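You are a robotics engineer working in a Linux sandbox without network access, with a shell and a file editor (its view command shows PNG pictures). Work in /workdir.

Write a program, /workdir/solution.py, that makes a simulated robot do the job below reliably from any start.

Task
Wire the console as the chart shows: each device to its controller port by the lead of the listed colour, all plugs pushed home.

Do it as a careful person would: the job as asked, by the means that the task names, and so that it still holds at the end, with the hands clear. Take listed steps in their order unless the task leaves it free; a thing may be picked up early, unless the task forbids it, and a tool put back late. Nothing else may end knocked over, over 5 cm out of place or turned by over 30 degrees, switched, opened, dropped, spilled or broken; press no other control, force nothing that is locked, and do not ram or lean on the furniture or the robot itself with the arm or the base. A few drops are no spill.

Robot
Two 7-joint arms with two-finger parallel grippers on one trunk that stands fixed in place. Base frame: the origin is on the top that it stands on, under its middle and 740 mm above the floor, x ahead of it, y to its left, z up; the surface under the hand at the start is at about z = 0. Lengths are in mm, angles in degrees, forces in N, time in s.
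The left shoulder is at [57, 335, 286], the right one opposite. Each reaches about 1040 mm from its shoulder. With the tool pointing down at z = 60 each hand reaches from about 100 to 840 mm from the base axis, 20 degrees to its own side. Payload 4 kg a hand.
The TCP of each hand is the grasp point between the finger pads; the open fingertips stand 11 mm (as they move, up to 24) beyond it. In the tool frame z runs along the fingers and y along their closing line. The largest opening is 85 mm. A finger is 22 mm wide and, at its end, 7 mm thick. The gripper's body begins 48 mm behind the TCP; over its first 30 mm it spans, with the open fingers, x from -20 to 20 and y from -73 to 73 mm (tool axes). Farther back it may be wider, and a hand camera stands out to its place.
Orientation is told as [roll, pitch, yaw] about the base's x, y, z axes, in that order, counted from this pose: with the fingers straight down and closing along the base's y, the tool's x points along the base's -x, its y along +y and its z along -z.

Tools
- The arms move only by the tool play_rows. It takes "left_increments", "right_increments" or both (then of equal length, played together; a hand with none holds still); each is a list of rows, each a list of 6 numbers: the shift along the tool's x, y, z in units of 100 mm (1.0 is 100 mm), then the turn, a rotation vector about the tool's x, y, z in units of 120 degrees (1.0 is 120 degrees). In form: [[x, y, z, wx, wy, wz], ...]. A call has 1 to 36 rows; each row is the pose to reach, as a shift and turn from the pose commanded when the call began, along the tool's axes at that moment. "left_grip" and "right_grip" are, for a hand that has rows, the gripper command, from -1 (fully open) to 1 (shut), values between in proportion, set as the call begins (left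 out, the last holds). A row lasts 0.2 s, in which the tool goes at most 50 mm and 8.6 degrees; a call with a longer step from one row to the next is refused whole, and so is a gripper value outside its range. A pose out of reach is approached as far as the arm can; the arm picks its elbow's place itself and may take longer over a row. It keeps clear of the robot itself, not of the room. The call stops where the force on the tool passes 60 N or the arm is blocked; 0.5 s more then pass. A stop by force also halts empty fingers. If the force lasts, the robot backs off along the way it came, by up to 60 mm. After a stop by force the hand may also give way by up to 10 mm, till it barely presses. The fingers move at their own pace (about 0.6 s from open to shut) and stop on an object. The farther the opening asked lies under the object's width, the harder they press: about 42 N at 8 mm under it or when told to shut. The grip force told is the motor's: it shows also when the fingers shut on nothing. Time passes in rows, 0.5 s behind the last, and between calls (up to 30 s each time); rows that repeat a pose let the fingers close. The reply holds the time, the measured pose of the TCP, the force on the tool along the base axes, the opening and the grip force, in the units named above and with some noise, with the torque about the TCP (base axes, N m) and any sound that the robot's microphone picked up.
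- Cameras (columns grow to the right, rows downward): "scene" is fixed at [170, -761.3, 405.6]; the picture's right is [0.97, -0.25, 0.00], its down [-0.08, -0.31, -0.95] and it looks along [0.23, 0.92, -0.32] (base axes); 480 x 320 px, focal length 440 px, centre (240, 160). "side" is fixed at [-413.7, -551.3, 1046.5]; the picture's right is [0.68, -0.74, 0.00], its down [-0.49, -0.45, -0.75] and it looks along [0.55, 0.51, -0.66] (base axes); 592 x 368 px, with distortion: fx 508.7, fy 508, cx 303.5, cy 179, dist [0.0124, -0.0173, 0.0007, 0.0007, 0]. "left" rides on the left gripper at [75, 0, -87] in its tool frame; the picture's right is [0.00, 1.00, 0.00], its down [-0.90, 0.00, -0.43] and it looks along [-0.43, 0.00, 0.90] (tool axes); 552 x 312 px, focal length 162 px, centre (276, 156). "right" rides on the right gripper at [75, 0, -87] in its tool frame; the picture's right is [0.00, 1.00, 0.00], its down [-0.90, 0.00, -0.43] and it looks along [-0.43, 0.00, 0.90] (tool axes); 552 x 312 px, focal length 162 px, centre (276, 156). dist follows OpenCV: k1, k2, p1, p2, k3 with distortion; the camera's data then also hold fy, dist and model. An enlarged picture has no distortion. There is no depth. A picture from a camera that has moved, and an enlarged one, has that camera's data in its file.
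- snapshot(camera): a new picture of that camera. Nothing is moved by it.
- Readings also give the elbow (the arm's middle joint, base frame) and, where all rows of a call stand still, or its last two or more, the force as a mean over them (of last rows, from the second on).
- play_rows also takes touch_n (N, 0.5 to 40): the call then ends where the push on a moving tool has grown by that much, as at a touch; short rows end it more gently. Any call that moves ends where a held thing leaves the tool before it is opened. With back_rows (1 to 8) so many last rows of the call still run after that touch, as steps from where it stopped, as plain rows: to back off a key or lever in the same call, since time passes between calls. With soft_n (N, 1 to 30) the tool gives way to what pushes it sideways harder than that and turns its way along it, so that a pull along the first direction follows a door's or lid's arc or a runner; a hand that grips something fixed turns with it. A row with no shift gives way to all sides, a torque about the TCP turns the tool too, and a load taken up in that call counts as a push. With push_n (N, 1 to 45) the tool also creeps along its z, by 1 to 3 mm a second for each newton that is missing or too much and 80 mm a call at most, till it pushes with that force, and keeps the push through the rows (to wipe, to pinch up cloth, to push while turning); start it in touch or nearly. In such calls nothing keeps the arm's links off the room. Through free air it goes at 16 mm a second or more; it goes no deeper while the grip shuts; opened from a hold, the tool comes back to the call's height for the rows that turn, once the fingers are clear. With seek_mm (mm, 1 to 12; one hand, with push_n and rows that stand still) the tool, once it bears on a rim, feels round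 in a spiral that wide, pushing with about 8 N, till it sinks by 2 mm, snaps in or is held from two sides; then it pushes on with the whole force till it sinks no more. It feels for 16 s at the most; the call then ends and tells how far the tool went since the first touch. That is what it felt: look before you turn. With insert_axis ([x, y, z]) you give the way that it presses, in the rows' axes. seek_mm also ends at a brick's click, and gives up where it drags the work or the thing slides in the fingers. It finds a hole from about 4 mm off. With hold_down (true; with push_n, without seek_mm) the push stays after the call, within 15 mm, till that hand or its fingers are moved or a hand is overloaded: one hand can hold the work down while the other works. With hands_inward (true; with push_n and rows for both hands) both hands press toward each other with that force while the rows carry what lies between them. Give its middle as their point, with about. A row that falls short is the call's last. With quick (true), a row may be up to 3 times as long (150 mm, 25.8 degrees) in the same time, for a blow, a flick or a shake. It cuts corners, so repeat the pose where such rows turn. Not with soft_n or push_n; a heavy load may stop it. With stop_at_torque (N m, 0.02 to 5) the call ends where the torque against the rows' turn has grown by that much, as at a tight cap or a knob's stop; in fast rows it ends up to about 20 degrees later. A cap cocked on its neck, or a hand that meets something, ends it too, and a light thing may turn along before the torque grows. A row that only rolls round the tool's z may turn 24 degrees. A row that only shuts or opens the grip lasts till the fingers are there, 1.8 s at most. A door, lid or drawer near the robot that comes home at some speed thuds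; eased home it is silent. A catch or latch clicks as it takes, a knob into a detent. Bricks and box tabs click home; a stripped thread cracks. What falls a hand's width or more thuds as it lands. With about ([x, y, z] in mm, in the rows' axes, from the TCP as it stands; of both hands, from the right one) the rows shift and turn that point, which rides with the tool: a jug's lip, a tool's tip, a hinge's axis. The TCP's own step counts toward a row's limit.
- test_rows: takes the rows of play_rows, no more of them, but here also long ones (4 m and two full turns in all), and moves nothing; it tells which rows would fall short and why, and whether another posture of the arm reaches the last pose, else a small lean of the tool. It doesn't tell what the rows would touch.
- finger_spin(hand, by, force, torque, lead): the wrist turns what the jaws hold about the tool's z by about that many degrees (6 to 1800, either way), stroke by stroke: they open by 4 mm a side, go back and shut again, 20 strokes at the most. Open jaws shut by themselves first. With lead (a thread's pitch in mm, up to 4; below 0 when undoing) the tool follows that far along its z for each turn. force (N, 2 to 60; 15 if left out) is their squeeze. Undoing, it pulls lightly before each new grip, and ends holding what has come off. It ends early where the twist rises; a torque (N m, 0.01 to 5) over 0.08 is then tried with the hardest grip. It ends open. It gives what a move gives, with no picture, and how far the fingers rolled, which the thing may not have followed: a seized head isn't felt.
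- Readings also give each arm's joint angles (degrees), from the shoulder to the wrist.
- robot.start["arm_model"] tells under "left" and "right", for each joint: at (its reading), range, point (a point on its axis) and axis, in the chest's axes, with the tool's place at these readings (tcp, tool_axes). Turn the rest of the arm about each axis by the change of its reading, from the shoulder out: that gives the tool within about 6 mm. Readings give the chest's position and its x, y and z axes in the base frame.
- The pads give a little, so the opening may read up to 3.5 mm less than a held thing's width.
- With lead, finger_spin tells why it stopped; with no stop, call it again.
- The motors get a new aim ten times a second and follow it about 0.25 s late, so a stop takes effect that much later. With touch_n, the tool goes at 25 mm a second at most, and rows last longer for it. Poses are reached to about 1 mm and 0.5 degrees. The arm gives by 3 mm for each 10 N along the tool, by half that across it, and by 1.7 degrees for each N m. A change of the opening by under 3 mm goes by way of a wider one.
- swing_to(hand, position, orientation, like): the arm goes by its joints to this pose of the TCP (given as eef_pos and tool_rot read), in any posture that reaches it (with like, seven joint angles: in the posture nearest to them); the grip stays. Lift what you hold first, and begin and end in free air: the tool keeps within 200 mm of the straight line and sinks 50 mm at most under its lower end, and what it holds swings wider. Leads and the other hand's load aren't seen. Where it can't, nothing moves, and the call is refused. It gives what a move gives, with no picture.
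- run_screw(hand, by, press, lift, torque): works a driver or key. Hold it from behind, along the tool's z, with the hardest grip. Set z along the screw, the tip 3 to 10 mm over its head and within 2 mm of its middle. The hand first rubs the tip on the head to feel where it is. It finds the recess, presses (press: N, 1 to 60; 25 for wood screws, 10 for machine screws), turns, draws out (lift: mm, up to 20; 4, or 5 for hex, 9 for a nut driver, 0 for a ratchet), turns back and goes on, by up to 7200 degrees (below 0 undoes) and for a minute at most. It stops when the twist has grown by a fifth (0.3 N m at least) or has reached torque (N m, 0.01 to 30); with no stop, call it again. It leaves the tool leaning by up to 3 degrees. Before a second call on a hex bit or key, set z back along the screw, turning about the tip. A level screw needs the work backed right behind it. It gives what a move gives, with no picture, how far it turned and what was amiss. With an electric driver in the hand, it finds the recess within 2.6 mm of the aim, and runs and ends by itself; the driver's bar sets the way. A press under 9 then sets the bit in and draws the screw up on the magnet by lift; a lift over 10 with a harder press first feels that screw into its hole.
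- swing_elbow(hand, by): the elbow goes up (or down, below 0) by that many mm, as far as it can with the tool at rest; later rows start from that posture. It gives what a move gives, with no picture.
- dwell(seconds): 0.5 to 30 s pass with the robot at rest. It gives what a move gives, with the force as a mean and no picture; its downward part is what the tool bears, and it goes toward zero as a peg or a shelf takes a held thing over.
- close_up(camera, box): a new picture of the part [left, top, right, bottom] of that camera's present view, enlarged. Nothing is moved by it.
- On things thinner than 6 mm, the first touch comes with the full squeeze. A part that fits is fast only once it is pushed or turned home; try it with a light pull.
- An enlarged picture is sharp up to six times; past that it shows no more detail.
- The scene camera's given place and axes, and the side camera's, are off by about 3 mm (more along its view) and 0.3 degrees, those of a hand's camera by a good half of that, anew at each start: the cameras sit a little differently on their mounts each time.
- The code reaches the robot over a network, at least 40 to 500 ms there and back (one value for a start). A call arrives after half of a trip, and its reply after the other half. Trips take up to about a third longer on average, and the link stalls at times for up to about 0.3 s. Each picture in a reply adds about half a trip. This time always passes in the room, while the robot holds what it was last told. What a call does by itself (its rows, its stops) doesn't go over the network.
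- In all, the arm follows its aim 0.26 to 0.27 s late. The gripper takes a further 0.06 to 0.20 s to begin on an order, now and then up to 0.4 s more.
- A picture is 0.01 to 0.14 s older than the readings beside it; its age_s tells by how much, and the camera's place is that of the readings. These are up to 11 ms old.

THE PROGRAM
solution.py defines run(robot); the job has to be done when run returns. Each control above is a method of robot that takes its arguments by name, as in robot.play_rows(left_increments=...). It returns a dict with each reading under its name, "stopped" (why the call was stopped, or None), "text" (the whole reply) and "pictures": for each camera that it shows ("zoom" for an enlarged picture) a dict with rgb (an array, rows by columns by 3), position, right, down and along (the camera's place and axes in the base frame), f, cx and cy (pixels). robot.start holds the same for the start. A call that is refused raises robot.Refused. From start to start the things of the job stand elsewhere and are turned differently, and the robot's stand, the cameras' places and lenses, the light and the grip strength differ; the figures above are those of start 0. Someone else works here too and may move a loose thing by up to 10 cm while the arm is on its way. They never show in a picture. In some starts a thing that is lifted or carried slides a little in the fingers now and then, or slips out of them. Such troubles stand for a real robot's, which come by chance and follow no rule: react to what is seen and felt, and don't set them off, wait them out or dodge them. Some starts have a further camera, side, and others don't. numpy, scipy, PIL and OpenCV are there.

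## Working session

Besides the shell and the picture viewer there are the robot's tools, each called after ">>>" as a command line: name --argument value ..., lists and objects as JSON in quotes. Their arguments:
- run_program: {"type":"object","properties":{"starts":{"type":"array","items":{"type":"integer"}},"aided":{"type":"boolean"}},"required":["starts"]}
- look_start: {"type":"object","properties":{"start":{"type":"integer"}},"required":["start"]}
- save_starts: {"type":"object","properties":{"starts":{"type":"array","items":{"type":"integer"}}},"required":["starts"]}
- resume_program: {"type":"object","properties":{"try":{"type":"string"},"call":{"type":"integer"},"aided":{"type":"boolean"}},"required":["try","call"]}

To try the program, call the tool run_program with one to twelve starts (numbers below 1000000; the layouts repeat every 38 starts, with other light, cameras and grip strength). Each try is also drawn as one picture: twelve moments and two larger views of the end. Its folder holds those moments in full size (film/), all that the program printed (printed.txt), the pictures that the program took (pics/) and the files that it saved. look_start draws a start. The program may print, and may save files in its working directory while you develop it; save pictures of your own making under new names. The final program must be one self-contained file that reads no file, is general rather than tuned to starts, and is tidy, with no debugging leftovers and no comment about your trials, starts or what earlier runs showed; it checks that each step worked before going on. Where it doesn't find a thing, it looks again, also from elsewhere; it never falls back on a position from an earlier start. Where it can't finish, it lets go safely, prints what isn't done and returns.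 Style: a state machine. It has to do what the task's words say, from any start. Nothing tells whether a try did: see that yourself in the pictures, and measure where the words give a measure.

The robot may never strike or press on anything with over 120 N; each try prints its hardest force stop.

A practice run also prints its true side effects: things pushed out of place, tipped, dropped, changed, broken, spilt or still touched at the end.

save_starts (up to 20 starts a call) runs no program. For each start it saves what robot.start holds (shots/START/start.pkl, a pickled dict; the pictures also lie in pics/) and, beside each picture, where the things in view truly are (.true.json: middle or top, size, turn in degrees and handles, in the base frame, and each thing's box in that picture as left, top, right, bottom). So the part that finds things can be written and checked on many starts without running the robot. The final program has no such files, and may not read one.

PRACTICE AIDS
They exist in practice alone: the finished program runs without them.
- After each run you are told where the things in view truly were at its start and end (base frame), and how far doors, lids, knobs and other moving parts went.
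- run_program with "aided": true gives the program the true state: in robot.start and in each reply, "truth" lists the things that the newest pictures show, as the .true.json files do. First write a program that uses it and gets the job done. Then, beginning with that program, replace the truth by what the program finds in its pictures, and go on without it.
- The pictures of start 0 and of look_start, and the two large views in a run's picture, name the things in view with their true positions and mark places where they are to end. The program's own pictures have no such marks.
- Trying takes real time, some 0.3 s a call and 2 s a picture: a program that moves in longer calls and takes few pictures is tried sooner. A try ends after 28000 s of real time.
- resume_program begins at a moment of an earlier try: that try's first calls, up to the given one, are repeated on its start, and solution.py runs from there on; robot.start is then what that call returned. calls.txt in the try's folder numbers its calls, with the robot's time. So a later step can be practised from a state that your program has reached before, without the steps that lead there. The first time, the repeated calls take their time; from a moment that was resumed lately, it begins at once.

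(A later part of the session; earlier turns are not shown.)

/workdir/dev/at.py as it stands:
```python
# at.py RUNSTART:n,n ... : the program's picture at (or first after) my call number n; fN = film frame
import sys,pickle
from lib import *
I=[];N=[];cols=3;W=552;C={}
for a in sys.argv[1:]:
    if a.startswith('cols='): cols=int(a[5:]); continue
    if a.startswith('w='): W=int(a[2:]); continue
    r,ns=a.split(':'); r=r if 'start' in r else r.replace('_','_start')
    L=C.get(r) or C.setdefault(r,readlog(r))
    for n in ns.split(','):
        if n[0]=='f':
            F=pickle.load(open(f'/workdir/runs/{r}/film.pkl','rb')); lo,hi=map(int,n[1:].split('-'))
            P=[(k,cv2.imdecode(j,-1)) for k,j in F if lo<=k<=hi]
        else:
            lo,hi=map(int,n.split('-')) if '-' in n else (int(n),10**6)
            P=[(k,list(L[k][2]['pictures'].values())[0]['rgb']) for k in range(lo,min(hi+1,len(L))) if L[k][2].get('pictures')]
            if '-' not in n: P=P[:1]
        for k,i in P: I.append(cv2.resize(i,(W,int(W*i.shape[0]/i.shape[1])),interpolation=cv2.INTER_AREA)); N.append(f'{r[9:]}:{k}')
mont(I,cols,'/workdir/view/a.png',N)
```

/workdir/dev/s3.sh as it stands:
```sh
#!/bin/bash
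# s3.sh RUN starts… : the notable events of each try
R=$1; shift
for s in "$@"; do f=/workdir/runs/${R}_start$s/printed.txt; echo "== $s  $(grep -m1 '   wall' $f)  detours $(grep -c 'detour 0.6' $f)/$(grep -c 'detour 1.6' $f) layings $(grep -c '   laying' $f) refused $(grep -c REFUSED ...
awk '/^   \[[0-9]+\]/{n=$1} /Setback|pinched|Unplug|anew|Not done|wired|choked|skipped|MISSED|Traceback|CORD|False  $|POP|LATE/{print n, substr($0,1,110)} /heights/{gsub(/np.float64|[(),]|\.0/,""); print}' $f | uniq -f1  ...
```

>>> run_program --starts '[117,96,100,83,80,89,56,61]'

```text
start 117: the program ran to its end; ended at 1387 s after 671 calls; force stops 0; side effects: none; picture: runs/024_start117/film.png
truly, at the start (base frame, mm): green lead middle [386.0, 539.0, 3.0]; green plug middle [389.0, 422.0, 7.0], turned -171.0 degrees; green plug middle [423.0, 424.0, 7.0], turned -168.0 degrees; yellow lead middle [216.0, 536.0, 3.0]; yellow plug middle [165.0, 430.0, 6.0], turned 164.0 degrees; yellow plug middle [198.0, 418.0, 6.0], turned 163.0 degrees; blue lead middle [507.0, 562.0, 2.0]; blue plug middle [509.0, 443.0, 7.0], turned -167.0 degrees; blue plug middle [543.0, 448.0, 7.0], turned 2.0 degrees; white lead middle [334.0, 559.0, 3.0]; white plug middle [316.0, 432.0, 7.0], turned -54.0 degrees; white plug middle [350.0, 451.0, 7.0], turned 177.0 degrees; red lead middle [239.0, 577.0, 6.0]; red plug middle [246.0, 458.0, 7.0], turned -176.0 degrees; red plug middle [279.0, 465.0, 6.0], turned -171.0 degrees; wiring console middle [284.0, 188.0, 32.0], turned -97.0 degrees
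truly, at the end (base frame, mm): green lead middle [336.0, 334.0, 103.0]; green plug middle [257.0, 289.0, 58.0], turned 141.0 degrees; green plug middle [340.0, 306.0, 58.0], turned -70.0 degrees; yellow lead middle [282.0, 170.0, 84.0]; yellow plug middle [332.0, 244.0, 58.0], turned -158.0 degrees; yellow plug middle [248.0, 216.0, 58.0], turned -19.0 degrees; blue lead middle [330.0, 290.0, 72.0]; blue plug middle [262.0, 325.0, 59.0], turned -133.0 degrees; blue plug middle [324.0, 183.0, 58.0], turned 65.0 degrees; white lead middle [271.0, 46.0, 55.0]; white plug middle [316.0, 121.0, 58.0], turned 5.0 degrees; white plug middle [233.0, 97.0, 58.0], turned -137.0 degrees; red lead middle [214.0, 86.0, 88.0]; red plug middle [242.0, 171.0, 58.0], turned 64.0 degrees; red plug middle [308.0, 60.0, 58.0], turned -178.0 degrees; wiring console middle [284.0, 188.0, 32.0], turned -97.0 degrees
                                                                                                                                                                                                                                                                                                                                                                                                                                                                                                                                                                                                                                                                                                                                                                                                                                                                                                                                                                                                                                                                                                                                                                                                                                                                                                                                                                                                                                                                                                                                                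                                                                                                                                                                                                                                                                                                                                                                                                                                                                                                                                                                                                                                                                                                                                                                                                                                                                                                                                                                                                                                        real 1817 s

start 96: the program ran to its end; ended at 1226 s after 585 calls; force stops 0; side effects: none; picture: runs/024_start96/film.png
truly, at the start (base frame, mm): green lead middle [407.0, 277.0, 2.0]; green plug middle [390.0, 159.0, 7.0], turned -136.0 degrees; green plug middle [424.0, 159.0, 7.0], turned -5.0 degrees; yellow lead middle [151.0, 275.0, 2.0]; yellow plug middle [110.0, 163.0, 7.0], turned -20.0 degrees; yellow plug middle [144.0, 156.0, 7.0], turned -46.0 degrees; blue lead middle [491.0, 313.0, 2.0]; blue plug middle [483.0, 194.0, 7.0], turned -172.0 degrees; blue plug middle [517.0, 196.0, 7.0], turned -3.0 degrees; white lead middle [320.0, 272.0, 2.0]; white plug middle [317.0, 152.0, 7.0], turned -129.0 degrees; white plug middle [352.0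, 157.0, 7.0], turned 2.0 degrees; red lead middle [225.0, 267.0, 2.0]; red plug middle [198.0, 151.0, 7.0], turned -161.0 degrees; red plug middle [232.0, 148.0, 7.0], turned -8.0 degrees; wiring chart middle [552.0, -82.0, 133.0], turned -90.0 degrees
truly, at the end (base frame, mm): green lead middle [309.0, 9.0, 81.0]; green plug middle [238.0, 2.0, 58.0], turned -178.0 degrees; green plug middle [311.0, 46.0, 58.0], turned -139.0 degrees; yellow lead middle [322.0, -33.0, 79.0]; yellow plug middle [323.0, -15.0, 58.0], turned 20.0 degrees; yellow plug middle [253.0, -70.0, 58.0], turned 144.0 degrees; blue lead middle [258.0, -60.0, 85.0]; blue plug middle [336.0, -75.0, 58.0], turned 6.0 degrees; blue plug middle [230.0, 39.0, 58.0], turned 55.0 degrees; white lead middle [345.0, -215.0, 60.0]; white plug middle [278.0, -186.0, 58.0], turned 105.0 degrees; white plug middle [349.0, -136.0, 58.0], turned -71.0 degrees; red lead middle [274.0, -189.0, 65.0]; red plug middle [263.0, -114.0, 58.0], turned 150.0 degrees; red plug middle [362.0, -197.0, 58.0], turned -163.0 degrees; wiring console middle [297.0, -84.0, 32.0], turned -78.0 degrees
truly, parts that move: door lever turns from 0 (shut) to 40 (open) degrees: -0 at the start, -0 to -0 on the way, -0 at the end
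                                                                                                                                                                                                                                                                                                                                                                                                                                                                                                                                                                                                                                                                                                                                                                                                                                                                                                                                                                                                                                                                                                                                                                                                                                                                                                                                                                                                                                                                                                                                                                                                                                                                                                                                                                                                                                                                                                                                                                                                                                                                                                                                                                                                                                                                                                                                                                                                                                                                                                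                                                                                        real 1561 s

start 100: the program ran to its end; ended at 1162 s after 488 calls; force stops 0; side effects: none; picture: runs/024_start100/film.png
truly, at the start (base frame, mm): green lead middle [565.0, 204.0, 2.0]; green plug middle [470.0, 134.0, 7.0], turned -109.0 degrees; green plug middle [494.0, 109.0, 7.0], turned -50.0 degrees; yellow lead middle [407.0, 361.0, 3.0]; yellow plug middle [293.0, 329.0, 6.0], turned 113.0 degrees; yellow plug middle [306.0, 296.0, 6.0], turned 113.0 degrees; blue lead middle [620.0, 137.0, 2.0]; blue plug middle [521.0, 70.0, 7.0], turned 136.0 degrees; blue plug middle [544.0, 45.0, 7.0], turned -54.0 degrees; white lead middle [512.0, 270.0, 2.0]; white plug middle [426.0, 188.0, 7.0], turned -174.0 degrees; white plug middle [453.0, 167.0, 7.0], turned -43.0 degrees; red lead middle [441.0, 351.0, 5.0]; red plug middle [382.0, 254.0, 6.0], turned 159.0 degrees; red plug middle [409.0, 231.0, 6.0], turned 158.0 degrees; wiring chart middle [407.0, -186.0, 133.0], turned -134.0 degrees
truly, at the end (base frame, mm): green lead middle [273.0, 123.0, 84.0]; green plug middle [375.0, 110.0, 58.0], turned 132.0 degrees; green plug middle [297.0, 142.0, 58.0], turned 121.0 degrees; yellow lead middle [249.0, 112.0, 77.0]; yellow plug middle [248.0, 86.0, 58.0], turned -145.0 degrees; yellow plug middle [334.0, 63.0, 58.0], turned -29.0 degrees; blue lead middle [262.0, 87.0, 81.0]; blue plug middle [321.0, 170.0, 58.0], turned -146.0 degrees; blue plug middle [294.0, 17.0, 58.0], turned 37.0 degrees; white lead middle [183.0, -50.0, 62.0]; white plug middle [253.0, -30.0, 58.0], turned -124.0 degrees; white plug middle [170.0,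 -3.0, 58.0], turned -153.0 degrees; red lead middle [160.0, -10.0, 70.0]; red plug middle [212.0, -77.0, 58.0], turned -110.0 degrees; red plug middle [219.0, 52.0, 58.0], turned -106.0 degrees; wiring console middle [263.0, 43.0, 32.0], turned -131.0 degrees
                                                                                                                                                                                                                                                                                                                                                                                                                                                                                                                                                                                                                                                                                                                                                                                                                                                                                                                                                                                                                                                                                                                                                                                                                                                                                                                                                                                                                                                                                                                                                                                                                                                                                                                                                                                                                                                                                                                                                                                                                                                                                                                                                                                                                           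                                                                                                                                                                                                                                                                                                                                                             real 1361 s

start 83: the program ran to its end; ended at 1296 s after 625 calls; force stops 0; side effects: none; picture: runs/024_start83/film.png
truly, at the start (base frame, mm): green lead middle [410.0, 395.0, 2.0]; green plug middle [391.0, 277.0, 7.0], turned -137.0 degrees; green plug middle [426.0, 277.0, 7.0], turned -5.0 degrees; yellow lead middle [186.0, 365.0, 2.0]; yellow plug middle [139.0, 255.0, 7.0], turned -28.0 degrees; yellow plug middle [173.0, 246.0, 7.0], turned -28.0 degrees; blue lead middle [501.0, 399.0, 2.0]; blue plug middle [522.0, 282.0, 7.0], turned -158.0 degrees; blue plug middle [555.0, 293.0, 7.0], turned 12.0 degrees; white lead middle [317.0, 367.0, 2.0]; white plug middle [323.0, 247.0, 7.0], turned -65.0 degrees; white plug middle [357.0, 254.0, 7.0], turned 7.0 degrees; red lead middle [254.0, 406.0, 2.0]; red plug middle [229.0, 289.0, 7.0], turned -157.0 degrees; red plug middle [263.0, 287.0, 7.0], turned -7.0 degrees; wiring console middle [309.0, 17.0, 32.0], turned -98.0 degrees
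truly, at the end (base frame, mm): green lead middle [320.0, 109.0, 83.0]; green plug middle [366.0, 134.0, 58.0], turned -97.0 degrees; green plug middle [283.0, 118.0, 58.0], turned 175.0 degrees; yellow lead middle [278.0, 97.0, 69.0]; yellow plug middle [357.0, 72.0, 58.0], turned 34.0 degrees; yellow plug middle [272.0, 45.0, 58.0], turned -154.0 degrees; blue lead middle [322.0, 26.0, 73.0]; blue plug middle [288.0, 155.0, 58.0], turned 16.0 degrees; blue plug middle [348.0, 11.0, 58.0], turned -109.0 degrees; white lead middle [324.0, -108.0, 67.0]; white plug middle [255.0, -73.0, 58.0], turned 83.0 degrees; white plug middle [339.0, -50.0, 58.0], turned -12.0 degrees; red lead middle [277.0, -101.0, 72.0]; red plug middle [266.0, 0.0, 58.0], turned 82.0 degrees; red plug middle [330.0, -112.0, 58.0], turned -13.0 degrees; wiring console middle [309.0, 17.0, 32.0], turned -98.0 degrees
truly, parts that move: door lever turns from 0 (shut) to 40 (open) degrees: -0 at the start, -0 to -0 on the way, -0 at the end
                                                                                                                                                                                                                                                                                                                                                                                                                                                                                                                                                                                                                                                                                                                                                                                                                                                                                                                                                                                                                                                                                                                                                                                                                                                                                                                                                                                                                   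                                                                                                                                                                                                                                                                                                                                                                                                                                                                                                                                                                                                                                                                                                                                                                                                                                                                                                                                                                                                                                                                                                                                                                     real 1755 s

start 80: the program ran to its end; ended at 1088 s after 473 calls; force stops 0; side effects: none; picture: runs/024_start80/film.png
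truly, at the start (base frame, mm): green lead middle [466.0, 544.0, 2.0]; green plug middle [441.0, 428.0, 7.0], turned -129.0 degrees; green plug middle [476.0, 425.0, 7.0], turned -8.0 degrees; yellow lead middle [286.0, 543.0, 3.0]; yellow plug middle [222.0, 442.0, 6.0], turned -25.0 degrees; yellow plug middle [253.0, 428.0, 6.0], turned -19.0 degrees; blue lead middle [534.0, 562.0, 2.0]; blue plug middle [558.0, 445.0, 7.0], turned -156.0 degrees; blue plug middle [590.0, 457.0, 7.0], turned 10.0 degrees; white lead middle [375.0, 531.0, 2.0]; white plug middle [367.0, 412.0, 7.0], turned -140.0 degrees; white plug middle [401.0, 414.0, 7.0], turned -1.0 degrees; red lead middle [317.0, 557.0, 4.0]; red plug middle [303.0, 438.0, 6.0], turned 177.0 degrees; red plug middle [332.0, 441.0, 6.0], turned 177.0 degrees; wiring console middle [377.0, 157.0, 32.0], turned -90.0 degrees
truly, at the end (base frame, mm): green lead middle [388.0, 232.0, 75.0]; green plug middle [417.0, 281.0, 58.0], turned -87.0 degrees; green plug middle [337.0, 253.0, 58.0], turned -44.0 degrees; yellow lead middle [337.0, 233.0, 72.0]; yellow plug middle [417.0, 219.0, 58.0], turned 64.0 degrees; yellow plug middle [337.0, 179.0, 58.0], turned -130.0 degrees; blue lead middle [342.0, 164.0, 101.0]; blue plug middle [417.0, 157.0, 58.0], turned -71.0 degrees; blue plug middle [337.0, 290.0, 58.0], turned -144.0 degrees; white lead middle [390.0, 22.0, 60.0]; white plug middle [417.0, 95.0, 58.0], turned 151.0 degrees; white plug middle [338.0, 60.0, 58.0], turned -136.0 degrees; red lead middle [365.0, 30.0, 67.0]; red plug middle [337.0, 134.0, 58.0], turned 135.0 degrees; red plug middle [418.0, 33.0, 58.0], turned -62.0 degrees; wiring console middle [377.0, 157.0, 32.0], turned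 -90.0 degrees
                                                                                                                                                                                                                                                                                                                                                                                                                                                                                                                                                                                                                                                                                                                                                                                                                                                                                                                                                                                                                                                                                                                                                                                                                                                                                                                                                                                                                                                                                                                                                                                                                                                                                                                                                                                                                                                                                                                                                                                                                                                                                                                                                                                                                                                                                                                                                                                                                                                                                 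                                                                                                       real 1310 s

start 89: the program ran to its end; ended at 1075 s after 518 calls; force stops 0; side effects: none; picture: runs/024_start89/film.png
truly, at the start (base frame, mm): green lead middle [458.0, 397.0, 2.0]; green plug middle [440.0, 279.0, 7.0], turned -15.0 degrees; green plug middle [474.0, 279.0, 7.0], turned -4.0 degrees; yellow lead middle [217.0, 414.0, 2.0]; yellow plug middle [180.0, 300.0, 7.0], turned -18.0 degrees; yellow plug middle [215.0, 294.0, 7.0], turned -44.0 degrees; blue lead middle [502.0, 369.0, 4.0]; blue plug middle [546.0, 257.0, 7.0], turned -152.0 degrees; blue plug middle [574.0, 275.0, 7.0], turned -147.0 degrees; white lead middle [399.0, 389.0, 2.0]; white plug middle [366.0, 274.0, 7.0], turned -147.0 degrees; white plug middle [400.0, 269.0, 7.0], turned -12.0 degrees; red lead middle [323.0, 428.0, 2.0]; red plug middle [286.0, 315.0, 7.0], turned -166.0 degrees; red plug middle [320.0, 309.0, 7.0], turned -14.0 degrees; wiring console middle [347.0, 8.0, 32.0], turned -102.0 degrees
truly, at the end (base frame, mm): green lead middle [370.0, 158.0, 56.0]; green plug middle [412.0, 121.0, 58.0], turned 105.0 degrees; green plug middle [328.0, 111.0, 58.0], turned 156.0 degrees; yellow lead middle [335.0, -19.0, 105.0]; yellow plug middle [399.0, 60.0, 58.0], turned 111.0 degrees; yellow plug middle [313.0, 38.0, 58.0], turned -145.0 degrees; blue lead middle [395.0, 75.0, 68.0]; blue plug middle [386.0, 0.0, 58.0], turned -98.0 degrees; blue plug middle [335.0, 147.0, 58.0], turned 106.0 degrees; white lead middle [338.0, -139.0, 63.0]; white plug middle [374.0, -61.0, 58.0], turned -103.0 degrees; white plug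 middle [288.0, -78.0, 58.0], turned -57.0 degrees; red lead middle [304.0, -122.0, 73.0]; red plug middle [361.0, -122.0, 58.0], turned -90.0 degrees; red plug middle [303.0, -6.0, 58.0], turned -90.0 degrees; wiring console middle [347.0, 8.0, 32.0], turned -102.0 degrees
truly, parts that move: door lever turns from 0 (shut) to 40 (open) degrees: -0 at the start, -0 to -0 on the way, -0 at the end
                                                                                                                                                                                                                                                                                                                                                                                                                                                                                                                                                                                                                                                                                                                                                                                                                                                                                                                                                                                                                                                                                                                                                                                                                                                                                                                                                                                                                                                                                                                                                                                                                                                                                                                                                                                                                                                                                                                                                                                                                                                                            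                                                                                                                                                                                                                                                                                                                                                                                                                                                                                                            real 1298 s

start 56: the program ran to its end; ended at 1111 s after 535 calls; force stops 0; side effects: none; picture: runs/024_start56/film.png
truly, at the start (base frame, mm): green lead middle [418.0, 544.0, 3.0]; green plug middle [392.0, 428.0, 6.0], turned -4.0 degrees; green plug middle [424.0, 425.0, 6.0], turned -3.0 degrees; yellow lead middle [102.0, 548.0, 2.0]; yellow plug middle [108.0, 429.0, 7.0], turned -13.0 degrees; yellow plug middle [142.0, 435.0, 7.0], turned -14.0 degrees; blue lead middle [460.0, 544.0, 3.0]; blue plug middle [491.0, 424.0, 6.0], turned -165.0 degrees; blue plug middle [520.0, 448.0, 6.0], turned -161.0 degrees; white lead middle [351.0, 570.0, 2.0]; white plug middle [318.0, 455.0, 7.0], turned -144.0 degrees; white plug middle [353.0, 451.0, 7.0], turned -12.0 degrees; red lead middle [183.0, 505.0, 2.0]; red plug middle [238.0, 398.0, 7.0], turned 4.0 degrees; red plug middle [266.0, 419.0, 7.0], turned 33.0 degrees; wiring chart middle [575.0, 111.0, 133.0], turned -88.0 degrees
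truly, at the end (base frame, mm): green lead middle [320.0, 285.0, 73.0]; green plug middle [248.0, 271.0, 58.0], turned 35.0 degrees; green plug middle [327.0, 302.0, 58.0], turned -174.0 degrees; yellow lead middle [268.0, 155.0, 94.0]; yellow plug middle [251.0, 197.0, 58.0], turned -13.0 degrees; yellow plug middle [329.0, 240.0, 58.0], turned -130.0 degrees; blue lead middle [321.0, 287.0, 78.0]; blue plug middle [246.0, 308.0, 58.0], turned 129.0 degrees; blue plug middle [332.0, 178.0, 58.0], turned -152.0 degrees; white lead middle [324.0, 50.0, 66.0]; white plug middle [255.0, 78.0, 58.0], turned 40.0 degrees; white plug middle [334.0, 116.0, 58.0], turned 24.0 degrees; red lead middle [249.0, 52.0, 73.0]; red plug middle [252.0, 152.0, 58.0], turned 178.0 degrees; red plug middle [336.0, 54.0, 58.0], turned 179.0 degrees; wiring console middle [292.0, 176.0, 32.0], turned -88.0 degrees
                                                                                                                                                                                                                                                                                                                                                                                                                                                                                                                                                                                                                                                                                                                                                                                                                                                                                                                                                                                                                                                                                                                                                                                                                                                                                                                                                                                                                                                                                                                                                 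                                                                                                                                                                                                                                                                                                                                                                                                                                                                                                                                                                                                                                                                                                                                                                                                                                                                                                                                                                                                                                       real 1338 s

start 61: the program ran to its end; ended at 1159 s after 528 calls; force stops 0; side effects: none; picture: runs/024_start61/film.png
truly, at the start (base frame, mm): green lead middle [444.0, 376.0, 2.0]; green plug middle [435.0, 257.0, 7.0], turned -132.0 degrees; green plug middle [470.0, 260.0, 7.0], turned 0.0 degrees; yellow lead middle [249.0, 310.0, 2.0]; yellow plug middle [187.0, 207.0, 7.0], turned -82.0 degrees; yellow plug middle [220.0, 196.0, 7.0], turned -75.0 degrees; blue lead middle [582.0, 381.0, 2.0]; blue plug middle [535.0, 271.0, 7.0], turned 169.0 degrees; blue plug middle [568.0, 262.0, 7.0], turned -22.0 degrees; white lead middle [380.0, 357.0, 2.0]; white plug middle [364.0, 239.0, 7.0], turned -10.0 degrees; white plug middle [399.0, 240.0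, 7.0], turned -2.0 degrees; red lead middle [330.0, 377.0, 2.0]; red plug middle [297.0, 266.0, 7.0], turned 171.0 degrees; red plug middle [327.0, 256.0, 7.0], turned -15.0 degrees; wiring console middle [334.0, -51.0, 32.0], turned -101.0 degrees
truly, at the end (base frame, mm): green lead middle [358.0, 29.0, 89.0]; green plug middle [313.0, 52.0, 58.0], turned 153.0 degrees; green plug middle [397.0, 64.0, 58.0], turned 102.0 degrees; yellow lead middle [303.0, 25.0, 69.0]; yellow plug middle [385.0, 3.0, 58.0], turned 55.0 degrees; yellow plug middle [299.0, -21.0, 58.0], turned -163.0 degrees; blue lead middle [312.0, -2.0, 72.0]; blue plug middle [374.0, -58.0, 58.0], turned -6.0 degrees; blue plug middle [320.0, 88.0, 58.0], turned 54.0 degrees; white lead middle [273.0, -137.0, 71.0]; white plug middle [277.0, -138.0, 58.0], turned -164.0 degrees; white plug middle [362.0, -119.0, 58.0], turned 104.0 degrees; red lead middle [280.0, -169.0, 82.0]; red plug middle [291.0, -65.0, 58.0], turned 71.0 degrees; red plug middle [351.0, -180.0, 58.0], turned -87.0 degrees; wiring console middle [334.0, -51.0, 32.0], turned -101.0 degrees
truly, parts that move: door lever turns from 0 (shut) to 40 (open) degrees: -0 at the start, -0 to -0 on the way, -0 at the end
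                                                                                                                                                                                                                                                                                                                                                                                                                                                                                                                                                                                                                                                                                                                                                                                                                                                                                                                                                                                                                                                                                                                                                                                                                                                                                                                                                                                                                                                                                                                                                                                                                                                                                                                                                                                                                                                                                                                                                                                                                                                                                                                                                                                                                                                                                                                                                                                                                                                                                                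                                                                                        real 1338 s
```

```bash
cd /workdir/dev; ./s3.sh 024 117 96 100 83 80 89 56 61; cat ../runs/024_*/printed.txt | awk '/   proud/{print $2}' | sort -g | uniq -c | tr '\n' ';'; grep -h -B1 PROUD ../runs/024_*/printed.txt
```

```text
== 117     wall 59 [ -2. 217.] -90  detours 9/2 layings 9 refused 15 leant 0 thuds 0
      1 [169] Taking yellow at [-277.  -77.] slant 70 cost 427 False CORD
      1 [346] Taking green at [-251.  109.] slant 90 cost 319 False CORD
      1 [467] Unplugging the lead, as the hand has no room at the green plug.
      1 [518]    choked
      1    heights [3 2 -1 0 -1 0 -1 1 -1 0]
      1 [587] The console is wired as the chart shows.
== 96     wall 59 [  0. 241.] -90  detours 10/0 layings 4 refused 14 leant 0 thuds 0
      2 [445] A cord is pinched at START BUTTON.
      1    heights [2 -1 -1 -1 0 -1 -1 0 0 -1]
      1 [502] The console is wired as the chart shows.
== 100     wall 68 [ -1. 221.] -135  detours 3/1 layings 5 refused 1 leant 0 thuds 0
      1 [207] Taking yellow at [-229. -156.] slant 70 cost 363 False CORD
      1    heights [2 -1 -1 0 -1 -1 -1 0 0 -1]
      1 [431] The console is wired as the chart shows.
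== 83     wall 76 [  3. 229.] -89  detours 11/1 layings 2 refused 13 leant 0 thuds 0
      1 [296] Unplugging the lead, as the hand has no room at the blue plug.
      1 [346] Setback in 'gauge': the hand has no room at CUBE SENSOR.
      1 [505]    choked
      1    heights [1 1 -2 -1 2 -2 -2 -1 -1 0]
      1 [545] The console is wired as the chart shows.
== 80     wall 64 [  0. 241.] -90  detours 4/1 layings 0 refused 1 leant 0 thuds 0
      1 [85]    choked
      1 [263] Unplugging the lead, as the hand has no room at the blue plug.
      1    heights [2 2 -2 -1 2 -2 -2 0 -2 0]
      1 [415] The console is wired as the chart shows.
== 89     wall 85 [  1. 213.] -90  detours 9/2 layings 0 refused 75 leant 0 thuds 0
      1    heights [2 2 -1 -1 2 -2 0 -1 0 -2]
      1 [457] The console is wired as the chart shows.
== 56     wall 61 [ -2. 217.] -89  detours 7/1 layings 5 refused 15 leant 0 thuds 0
      1 [190] Setback in 'carry': there is no free way for the arm.
      1    heights [2 2 -1 0 -1 0 0 -2 -2 0]
      1 [472] The console is wired as the chart shows.
== 61     wall 88 [  5. 241.] -90  detours 8/0 layings 0 refused 16 leant 0 thuds 0
      2 [59] Unplugging the lead, as the hand has no room at the white plug.
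      1    heights [2 2 -1 0 0 -2 -1 0 0 -1]
      1 [454] The console is wired as the chart shows.
      2 -1.0;      4 -0.75;     12 -0.5;     22 -0.25;     16 0.0;     12 0.25;      9 0.5;      3 0.75;      2 1.0;      3 1.25;      1 2.25;      2 2.75;      1 3.75;      1 5.75;   proud 3.75 0.202 0.13
   depth 15.1 tips 6.8 spring 1.5 False   PROUD
--
   proud 5.75 0.201 0.193
   depth 18.2 tips 0.7 spring -0.0 True   PROUD
--
   proud 1.25 0.217 0.167
   depth 12.5 tips 3.7 spring -0.1 True   PROUD
--
   proud 2.75 0.216 0.153
   depth 11.7 tips 5.2 spring 0.7 False   PROUD
--
   proud 2.75 0.213 0.121
   depth 11.8 tips 3.8 spring 0.1 False   PROUD
--
   proud 1.0 0.234 0.223
   depth 14.0 tips 5.1 spring 0.1 True   PROUD
--
   proud 1.25 0.212 0.136
   depth 14.1 tips 5.1 spring -0.0 True   PROUD
```

```bash
cd /workdir/dev; for s in 117 96 100 83 80 89 56 61; do awk -v s=$s '/^   \[[0-9]+\]/{n=$1} /   proud/{p=$0; h=$2} /   depth/{ if (h>=1 || /PROUD/) print s, n, p, $0}' ../runs/024_start$s/printed.txt; done; grep -B3 "blue plug is home" ../runs/024_start117/printed.txt | cut -c1-120
```

```text
117 [493]    proud 3.75 0.202 0.13    depth 15.1 tips 6.8 spring 1.5 False   PROUD
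117 [515]    proud 5.75 0.201 0.193    depth 18.2 tips 0.7 spring -0.0 True   PROUD
96 [445]    proud 1.0 0.234 0.223    depth 14.0 tips 5.1 spring 0.1 True   PROUD
96 [466]    proud 1.25 0.212 0.136    depth 14.1 tips 5.1 spring -0.0 True   PROUD
83 [481]    proud 2.75 0.216 0.153    depth 11.7 tips 5.2 spring 0.7 False   PROUD
83 [502]    proud 2.75 0.213 0.121    depth 11.8 tips 3.8 spring 0.1 False   PROUD
83 [508]    proud 2.25 0.181 0.165    depth 17.6 tips 6.0 spring 0.4 False   
80 [82]    proud 1.25 0.217 0.167    depth 12.5 tips 3.7 spring -0.1 True   PROUD
80 [299]    proud 1.25 0.15 0.142    depth 13.6 tips 5.5 spring 0.1 True   
61 [150]    proud 1.0 0.229 0.227    depth 15.3 tips 2.5 spring -0.0 True   
   [304] close_up
   proud 0.5 0.197 0.197
   depth 14.7 tips 3.2 spring 0.1 True   
The blue plug is home in CUBE SENSOR.
--
   [336] close_up
   proud -0.25 0.224 0.224
   depth 18.1 tips 1.2 spring -0.1 True   
The blue plug is home in IN 1.
```

```bash
cd /workdir/dev; python3 at.py 024_117:336,493,515,521 024_96:445,466,485 024_83:481,502,508 024_80:82,299 cols=4 w=440; grep -A12 "\[515\]" ../runs/024_start117/printed.txt | cut -c1-130; grep -A3 "   proud" ../runs/024_start96/printed.txt | tail -22 | cut -c1-130
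```

```text
   [515] close_up
   proud 5.75 0.201 0.193
   depth 18.2 tips 0.7 spring -0.0 True   PROUD
   [516] t=1217.9 (2) play_ l [342.0, 324.2, 71.2] F [-0.2, 0.3, -0.4] w 21.4 q [-13, 46, 30, 122, -52, 70, 2]
   [517] t=1219.5 (2) play_ l [342.2, 324.9, 83.6] F [0.4, 0.0, -0.1] w 21.4 q [-12, 44, 31, 122, -51, 71, 0]
   [518] t=1220.7 (1) play_ l [342.2, 325.0, 83.5] F [-0.7, 0.4, -0.2] w 12.7 q [-12, 44, 31, 122, -51, 71, 0]
   choked
   [519] t=1223.0 (4) play_ l [342.1, 325.3, 82.3] F [-1.2, 2.0, 28.5] w 12.7 q [-14, 45, 30, 122, -51, 72, 1]
   [520] t=1225.2 (3) play_ l [342.1, 324.8, 82.8] F [-0.4, -1.2, -0.2] w 12.7 q [-13, 44, 31, 122, -51, 71, 0]
   [521] close_up
   proud -0.5 0.19 0.19
   depth 11.8 tips 12.0 spring 0.1 True   
The green plug is home in START BUTTON.
The blue plug is home in CUBE SENSOR.
   [343] t=814.7 (4) play_ l [313.5, -78.4, 73.1] F [-0.1, 0.1, 1.4] w 21.3 q [88, 50, 1, 104, 63, 58, 29]
--
   proud 0.0 0.255 0.255
   depth 13.9 tips 3.9 spring 0.1 True   
The blue plug is home in IN 1.
   [378] t=918.1 (1) play_ l [244.1, 50.4, 73.5] F [-0.2, 0.4, 0.0] w 22.3 q [20, 43, -1, 121, -51, 53, -18]
--
   proud 1.0 0.234 0.223
   depth 14.0 tips 5.1 spring 0.1 True   PROUD
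A cord is pinched at START BUTTON.
   [446] t=1082.5 (4) play_ l [294.9, 41.1, 101.8] F [-0.3, 0.8, 0.1] w 12.8 q [64, 33, -21, 127, 69, 52, 27] heard: pop
--
   proud 1.25 0.212 0.136
   depth 14.1 tips 5.1 spring -0.0 True   PROUD
A cord is pinched at START BUTTON.
   [467] t=1128.9 (3) play_ l [298.4, 44.0, 100.6] F [0.5, 0.1, -0.3] w 12.8 q [64, 34, -21, 128, 71, 53, 24] heard: pop
--
   proud 0.5 0.212 0.212
   depth 14.7 tips 3.7 spring 0.1 True   
The green plug is home in START BUTTON.
   [492] t=1185.9 (2) play_ l [328.1, 49.7, 73.6] F [0.7, 0.7, -0.8] w 22.8 q [25, 52, -2, 90, -25, 75, -25]
```

View /workdir/view/a.png

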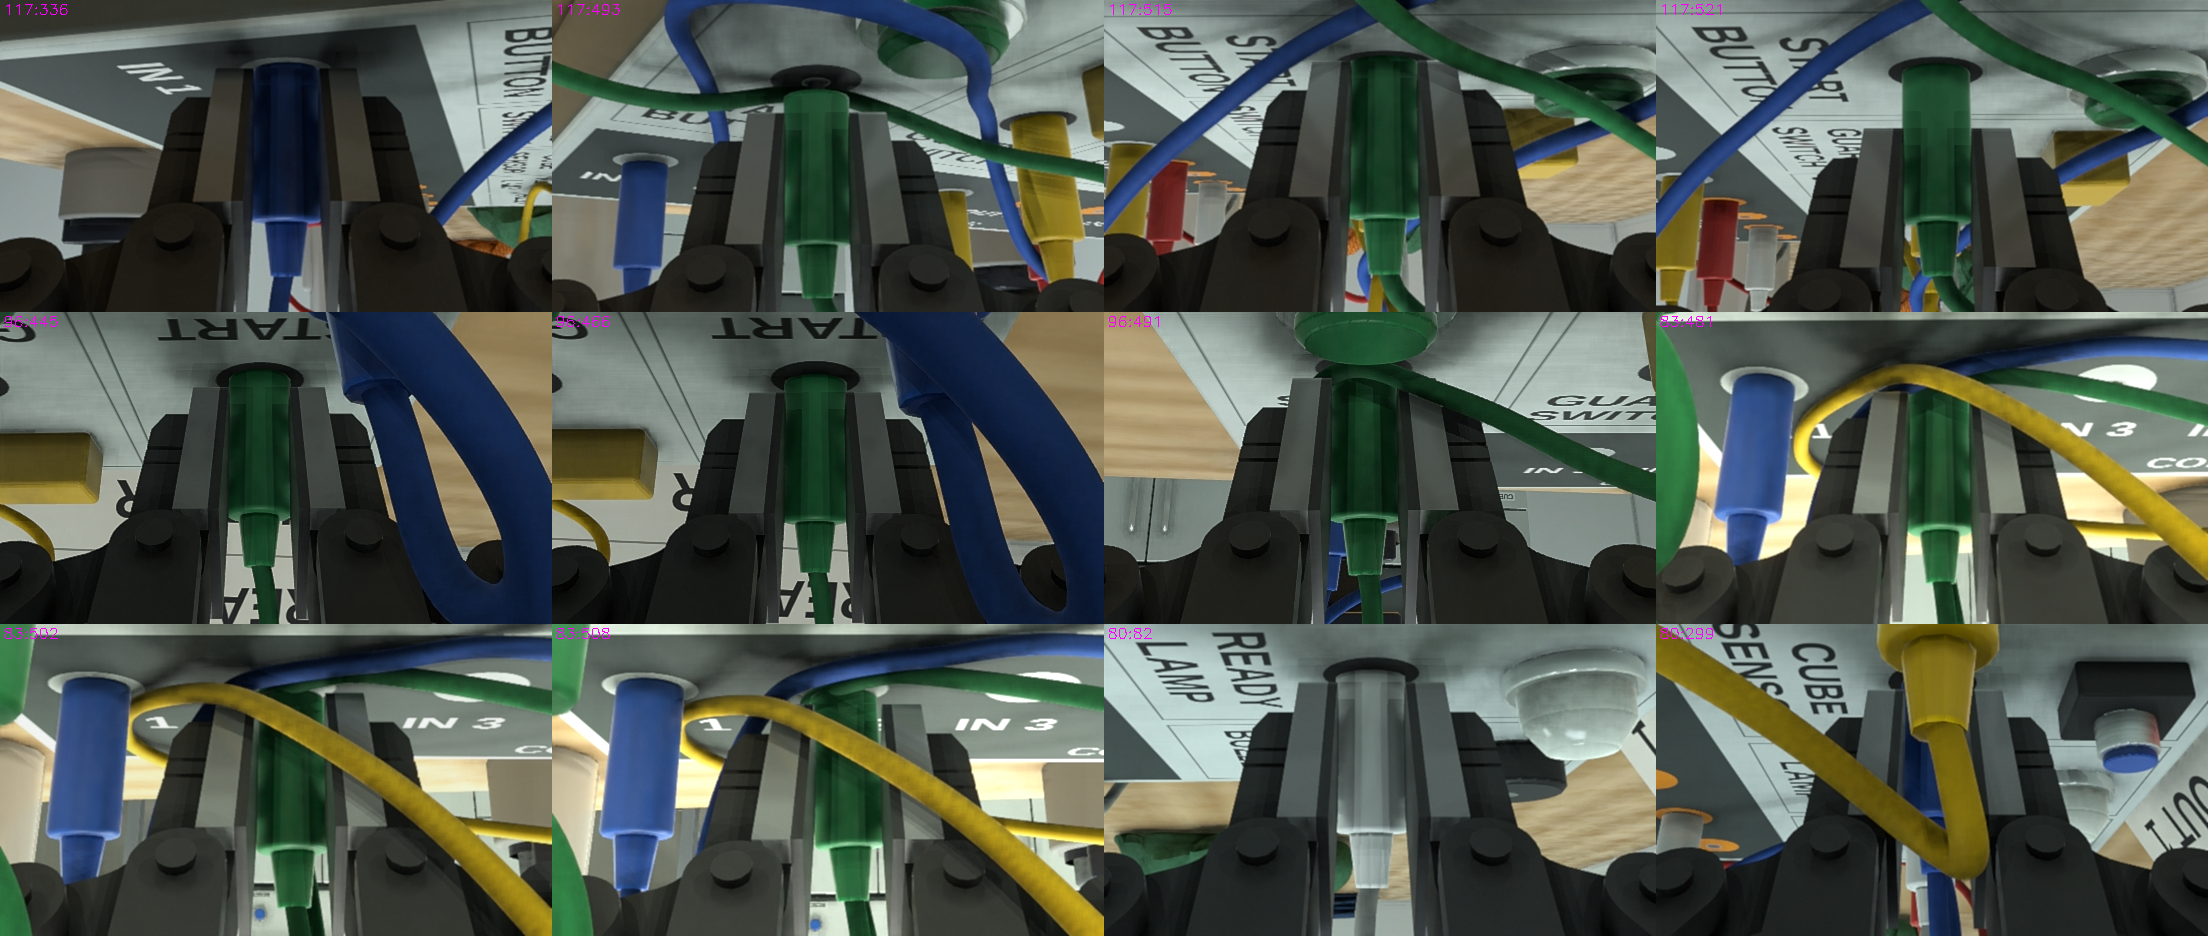

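```bash
cd /workdir/runs; for r in 019 020 021 022 024; do echo "$r: $(ls -d ${r}_* | wc -l) tries; unplug $(cat ${r}_*/printed.txt | grep -c Unplugging) setbacks $(cat ${r}_*/printed.txt | grep -c Setback) refused $(cat ${r}_*/printed.txt | grep -c REFUSED) layings $(cat ${r}_*/printed.txt | grep -c '   laying')"; done; for s in 117 83 80 61; do echo == $s; awk '/^   \[[0-9]+\]/{n=$1} /landing|found|Unplug|home in|laying/{print n, substr($0,1,100)}' 024_start$s/printed.txt | grep -B4 Unplug; done; grep REFUSED 024_start89/printed.txt | cut -c10-170 | sed 's/[0-9]\+/N/g' | sort | uniq -c | sort -rn | head -5
```

```text
019: 8 tries; unplug 0 setbacks 2 refused 155 layings 25
020: 8 tries; unplug 1 setbacks 6 refused 107 layings 22
021: 8 tries; unplug 1 setbacks 2 refused 160 layings 20
022: 6 tries; unplug 5 setbacks 52 refused 60 layings 42
024: 8 tries; unplug 5 setbacks 2 refused 150 layings 25
== 117
[446]    laying 4 [-380.  160.] 117 465
[453]    found [(-364.0, 145.0, 6.0, 140)]
[460]    laying 5 [-420.   20.] -163 235
[467]    found [(-420.0, 25.0, 6.0, 162)]
[467] Unplugging the lead, as the hand has no room at the green plug.
== 83
[256]    [256] swing_to REFUSED it found no way there; nothing moved
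[258]    [258] swing_to REFUSED it found no way there; nothing moved
[290] The blue plug is home in CUBE SENSOR.
[296]    found [(-88.0, -162.0, 6.0, -144)]
[296] Unplugging the lead, as the hand has no room at the blue plug.
== 80
[231]    found [(-287.0, 179.0, 6.0, 18), (-298.0, 211.0, 6.0, 20)]
[238]    landing CUBE SENSOR [  60. -200.] -76
[257] The blue plug is home in CUBE SENSOR.
[263]    found [(-12.0, -115.0, 6.0, -177)]
[263] Unplugging the lead, as the hand has no room at the blue plug.
== 61
[25]    found [(-289.0, -23.0, 6.0, 13), (-297.0, 10.0, 6.0, 12)]
[33]    landing READY LAMP [ 160. -180.] -66
[51] The white plug is home in READY LAMP.
[59]    found [(208.0, -147.0, 6.0, -82)]
[59] Unplugging the lead, as the hand has no room at the white plug.
[66]    landing OUT 3 [-100. -180.] -145
[82] The white plug is home in OUT 3.
[88]    found [(-94.0, -160.0, 6.0, -158)]
[88] Unplugging the lead, as the hand has no room at the white plug.
     74 swing_to REFUSED it found no way there; nothing moved
      1 wing_to REFUSED it found no way there; nothing moved
```

```bash
cd /workdir/dev; python3 at.py 024_61:57-59,86-88 024_80:261-263 024_83:294-296 024_117:465-467 cols=4 w=500; for s in 61:51,60 80:257,264 83:290,297; do awk -v r=${s#*:} 'BEGIN{split(r,a,",")} /^   \[[0-9]+\]/{n=substr($1,2)+0} n>=a[1]&&n<=a[2]{print substr($0,1,130)}' ../runs/024_start${s%:*}/printed.txt; done
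```

```text
   [51] close_up
   proud -0.25 0.206 0.206
   depth 17.7 tips 1.3 spring -0.1 True   
The white plug is home in READY LAMP.
   [52] t=129.5 (2) play_ l [366.3, -101.4, 71.9] F [0.6, -0.6, 3.0] w 22.8 q [32, 41, -9, 110, 118, -27, 119]
   [53] t=131.0 (1) play_ l [372.1, -77.9, 110.3] F [-0.1, -0.2, -0.4] w 22.3 q [31, 36, -6, 110, 123, -32, 114]
   [54] t=140.2 (6) play_ l [370.7, -78.3, 317.5] F [-0.5, -0.7, 0.4] w 22.3 q [38, 17, 3, 94, 143, -60, 82]
   [55] t=145.1 (4) swing l [269.2, -110.5, 319.2] F [0.1, -0.4, -0.2] w 22.3 q [49, 2, -2, 125, 105, -23, 20]
   [56] t=149.3 (3) swing l [167.9, -143.6, 290.8] F [0.0, -0.5, 0.8] w 22.3 q [75, 10, -21, 114, 54, 40, -43]
   [57] t=153.5 (2) swing l [66.3, -176.2, 232.0] F [0.3, 0.1, -0.5] w 22.3 q [85, 32, -16, 80, 18, 72, -104]
   [58] close_up
   [59] snapshot
   found [(208.0, -147.0, 6.0, -82)]
Unplugging the lead, as the hand has no room at the white plug.
   [60] t=158.9 (2) swing l [216.4, -139.2, 203.2] F [-0.3, 0.1, 0.0] w 22.3 q [58, 28, -6, 92, -16, 57, -90]
   [257] close_up
   proud 0.25 0.173 0.173
   depth 13.6 tips 3.6 spring -0.0 True   
The blue plug is home in CUBE SENSOR.
   [258] t=663.5 (3) play_ l [412.9, 176.2, 75.2] F [0.2, -0.6, 1.5] w 21.8 q [-17, 38, -12, 132, 98, -33, 163]
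   [259] t=665.0 (2) play_ l [405.6, 207.4, 109.8] F [0.5, 0.1, 0.3] w 21.8 q [-20, 32, -8, 132, 111, -39, 152]
   [260] t=674.3 (4) play_ l [406.8, 207.6, 319.6] F [0.5, 0.8, 0.4] w 21.8 q [-17, 5, -4, 114, 136, -69, 109]
   [261] t=678.5 (2) swing l [116.6, 97.1, 232.9] F [0.2, 0.2, 0.5] w 21.8 q [-14, -31, -66, 125, 156, -65, 140]
   [262] close_up
   [263] snapshot
   found [(-12.0, -115.0, 6.0, -177)]
Unplugging the lead, as the hand has no room at the blue plug.
   [264] t=684.3 (2) swing l [418.3, 173.5, 172.4] F [-0.4, -0.1, 0.6] w 21.8 q [-20, 25, -22, 118, 142, -46, 119]
   side 180 cost 194
   [290] close_up
   depth 16.5 tips 1.0 spring -0.1 True   
The blue plug is home in CUBE SENSOR.
   [291] t=687.8 (2) play_ l [350.8, 29.7, 71.7] F [0.0, 0.4, 1.1] w 22.5 q [24, 38, 7, 128, 95, -43, 159]
   [292] t=689.1 (2) play_ l [355.6, 57.4, 107.1] F [0.6, 0.3, 0.2] w 22.5 q [21, 32, 10, 128, 105, -46, 152]
   [293] t=696.7 (3) play_ l [356.6, 57.2, 279.6] F [0.0, -0.1, 0.0] w 22.5 q [25, 10, 13, 115, 132, -62, 112]
   [294] t=700.9 (2) swing l [64.1, 144.0, 232.5] F [0.1, 0.2, 0.1] w 22.5 q [11, -32, -54, 130, 160, -66, 126]
   [295] close_up
   [296] snapshot
   found [(-88.0, -162.0, 6.0, -144)]
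Unplugging the lead, as the hand has no room at the blue plug.
   [297] t=706.4 (2) swing l [351.5, 27.2, 172.0] F [0.2, -0.3, 0.0] w 22.5 q [2, 24, -25, 121, 136, -35, 110]
   side -180 cost 223
```

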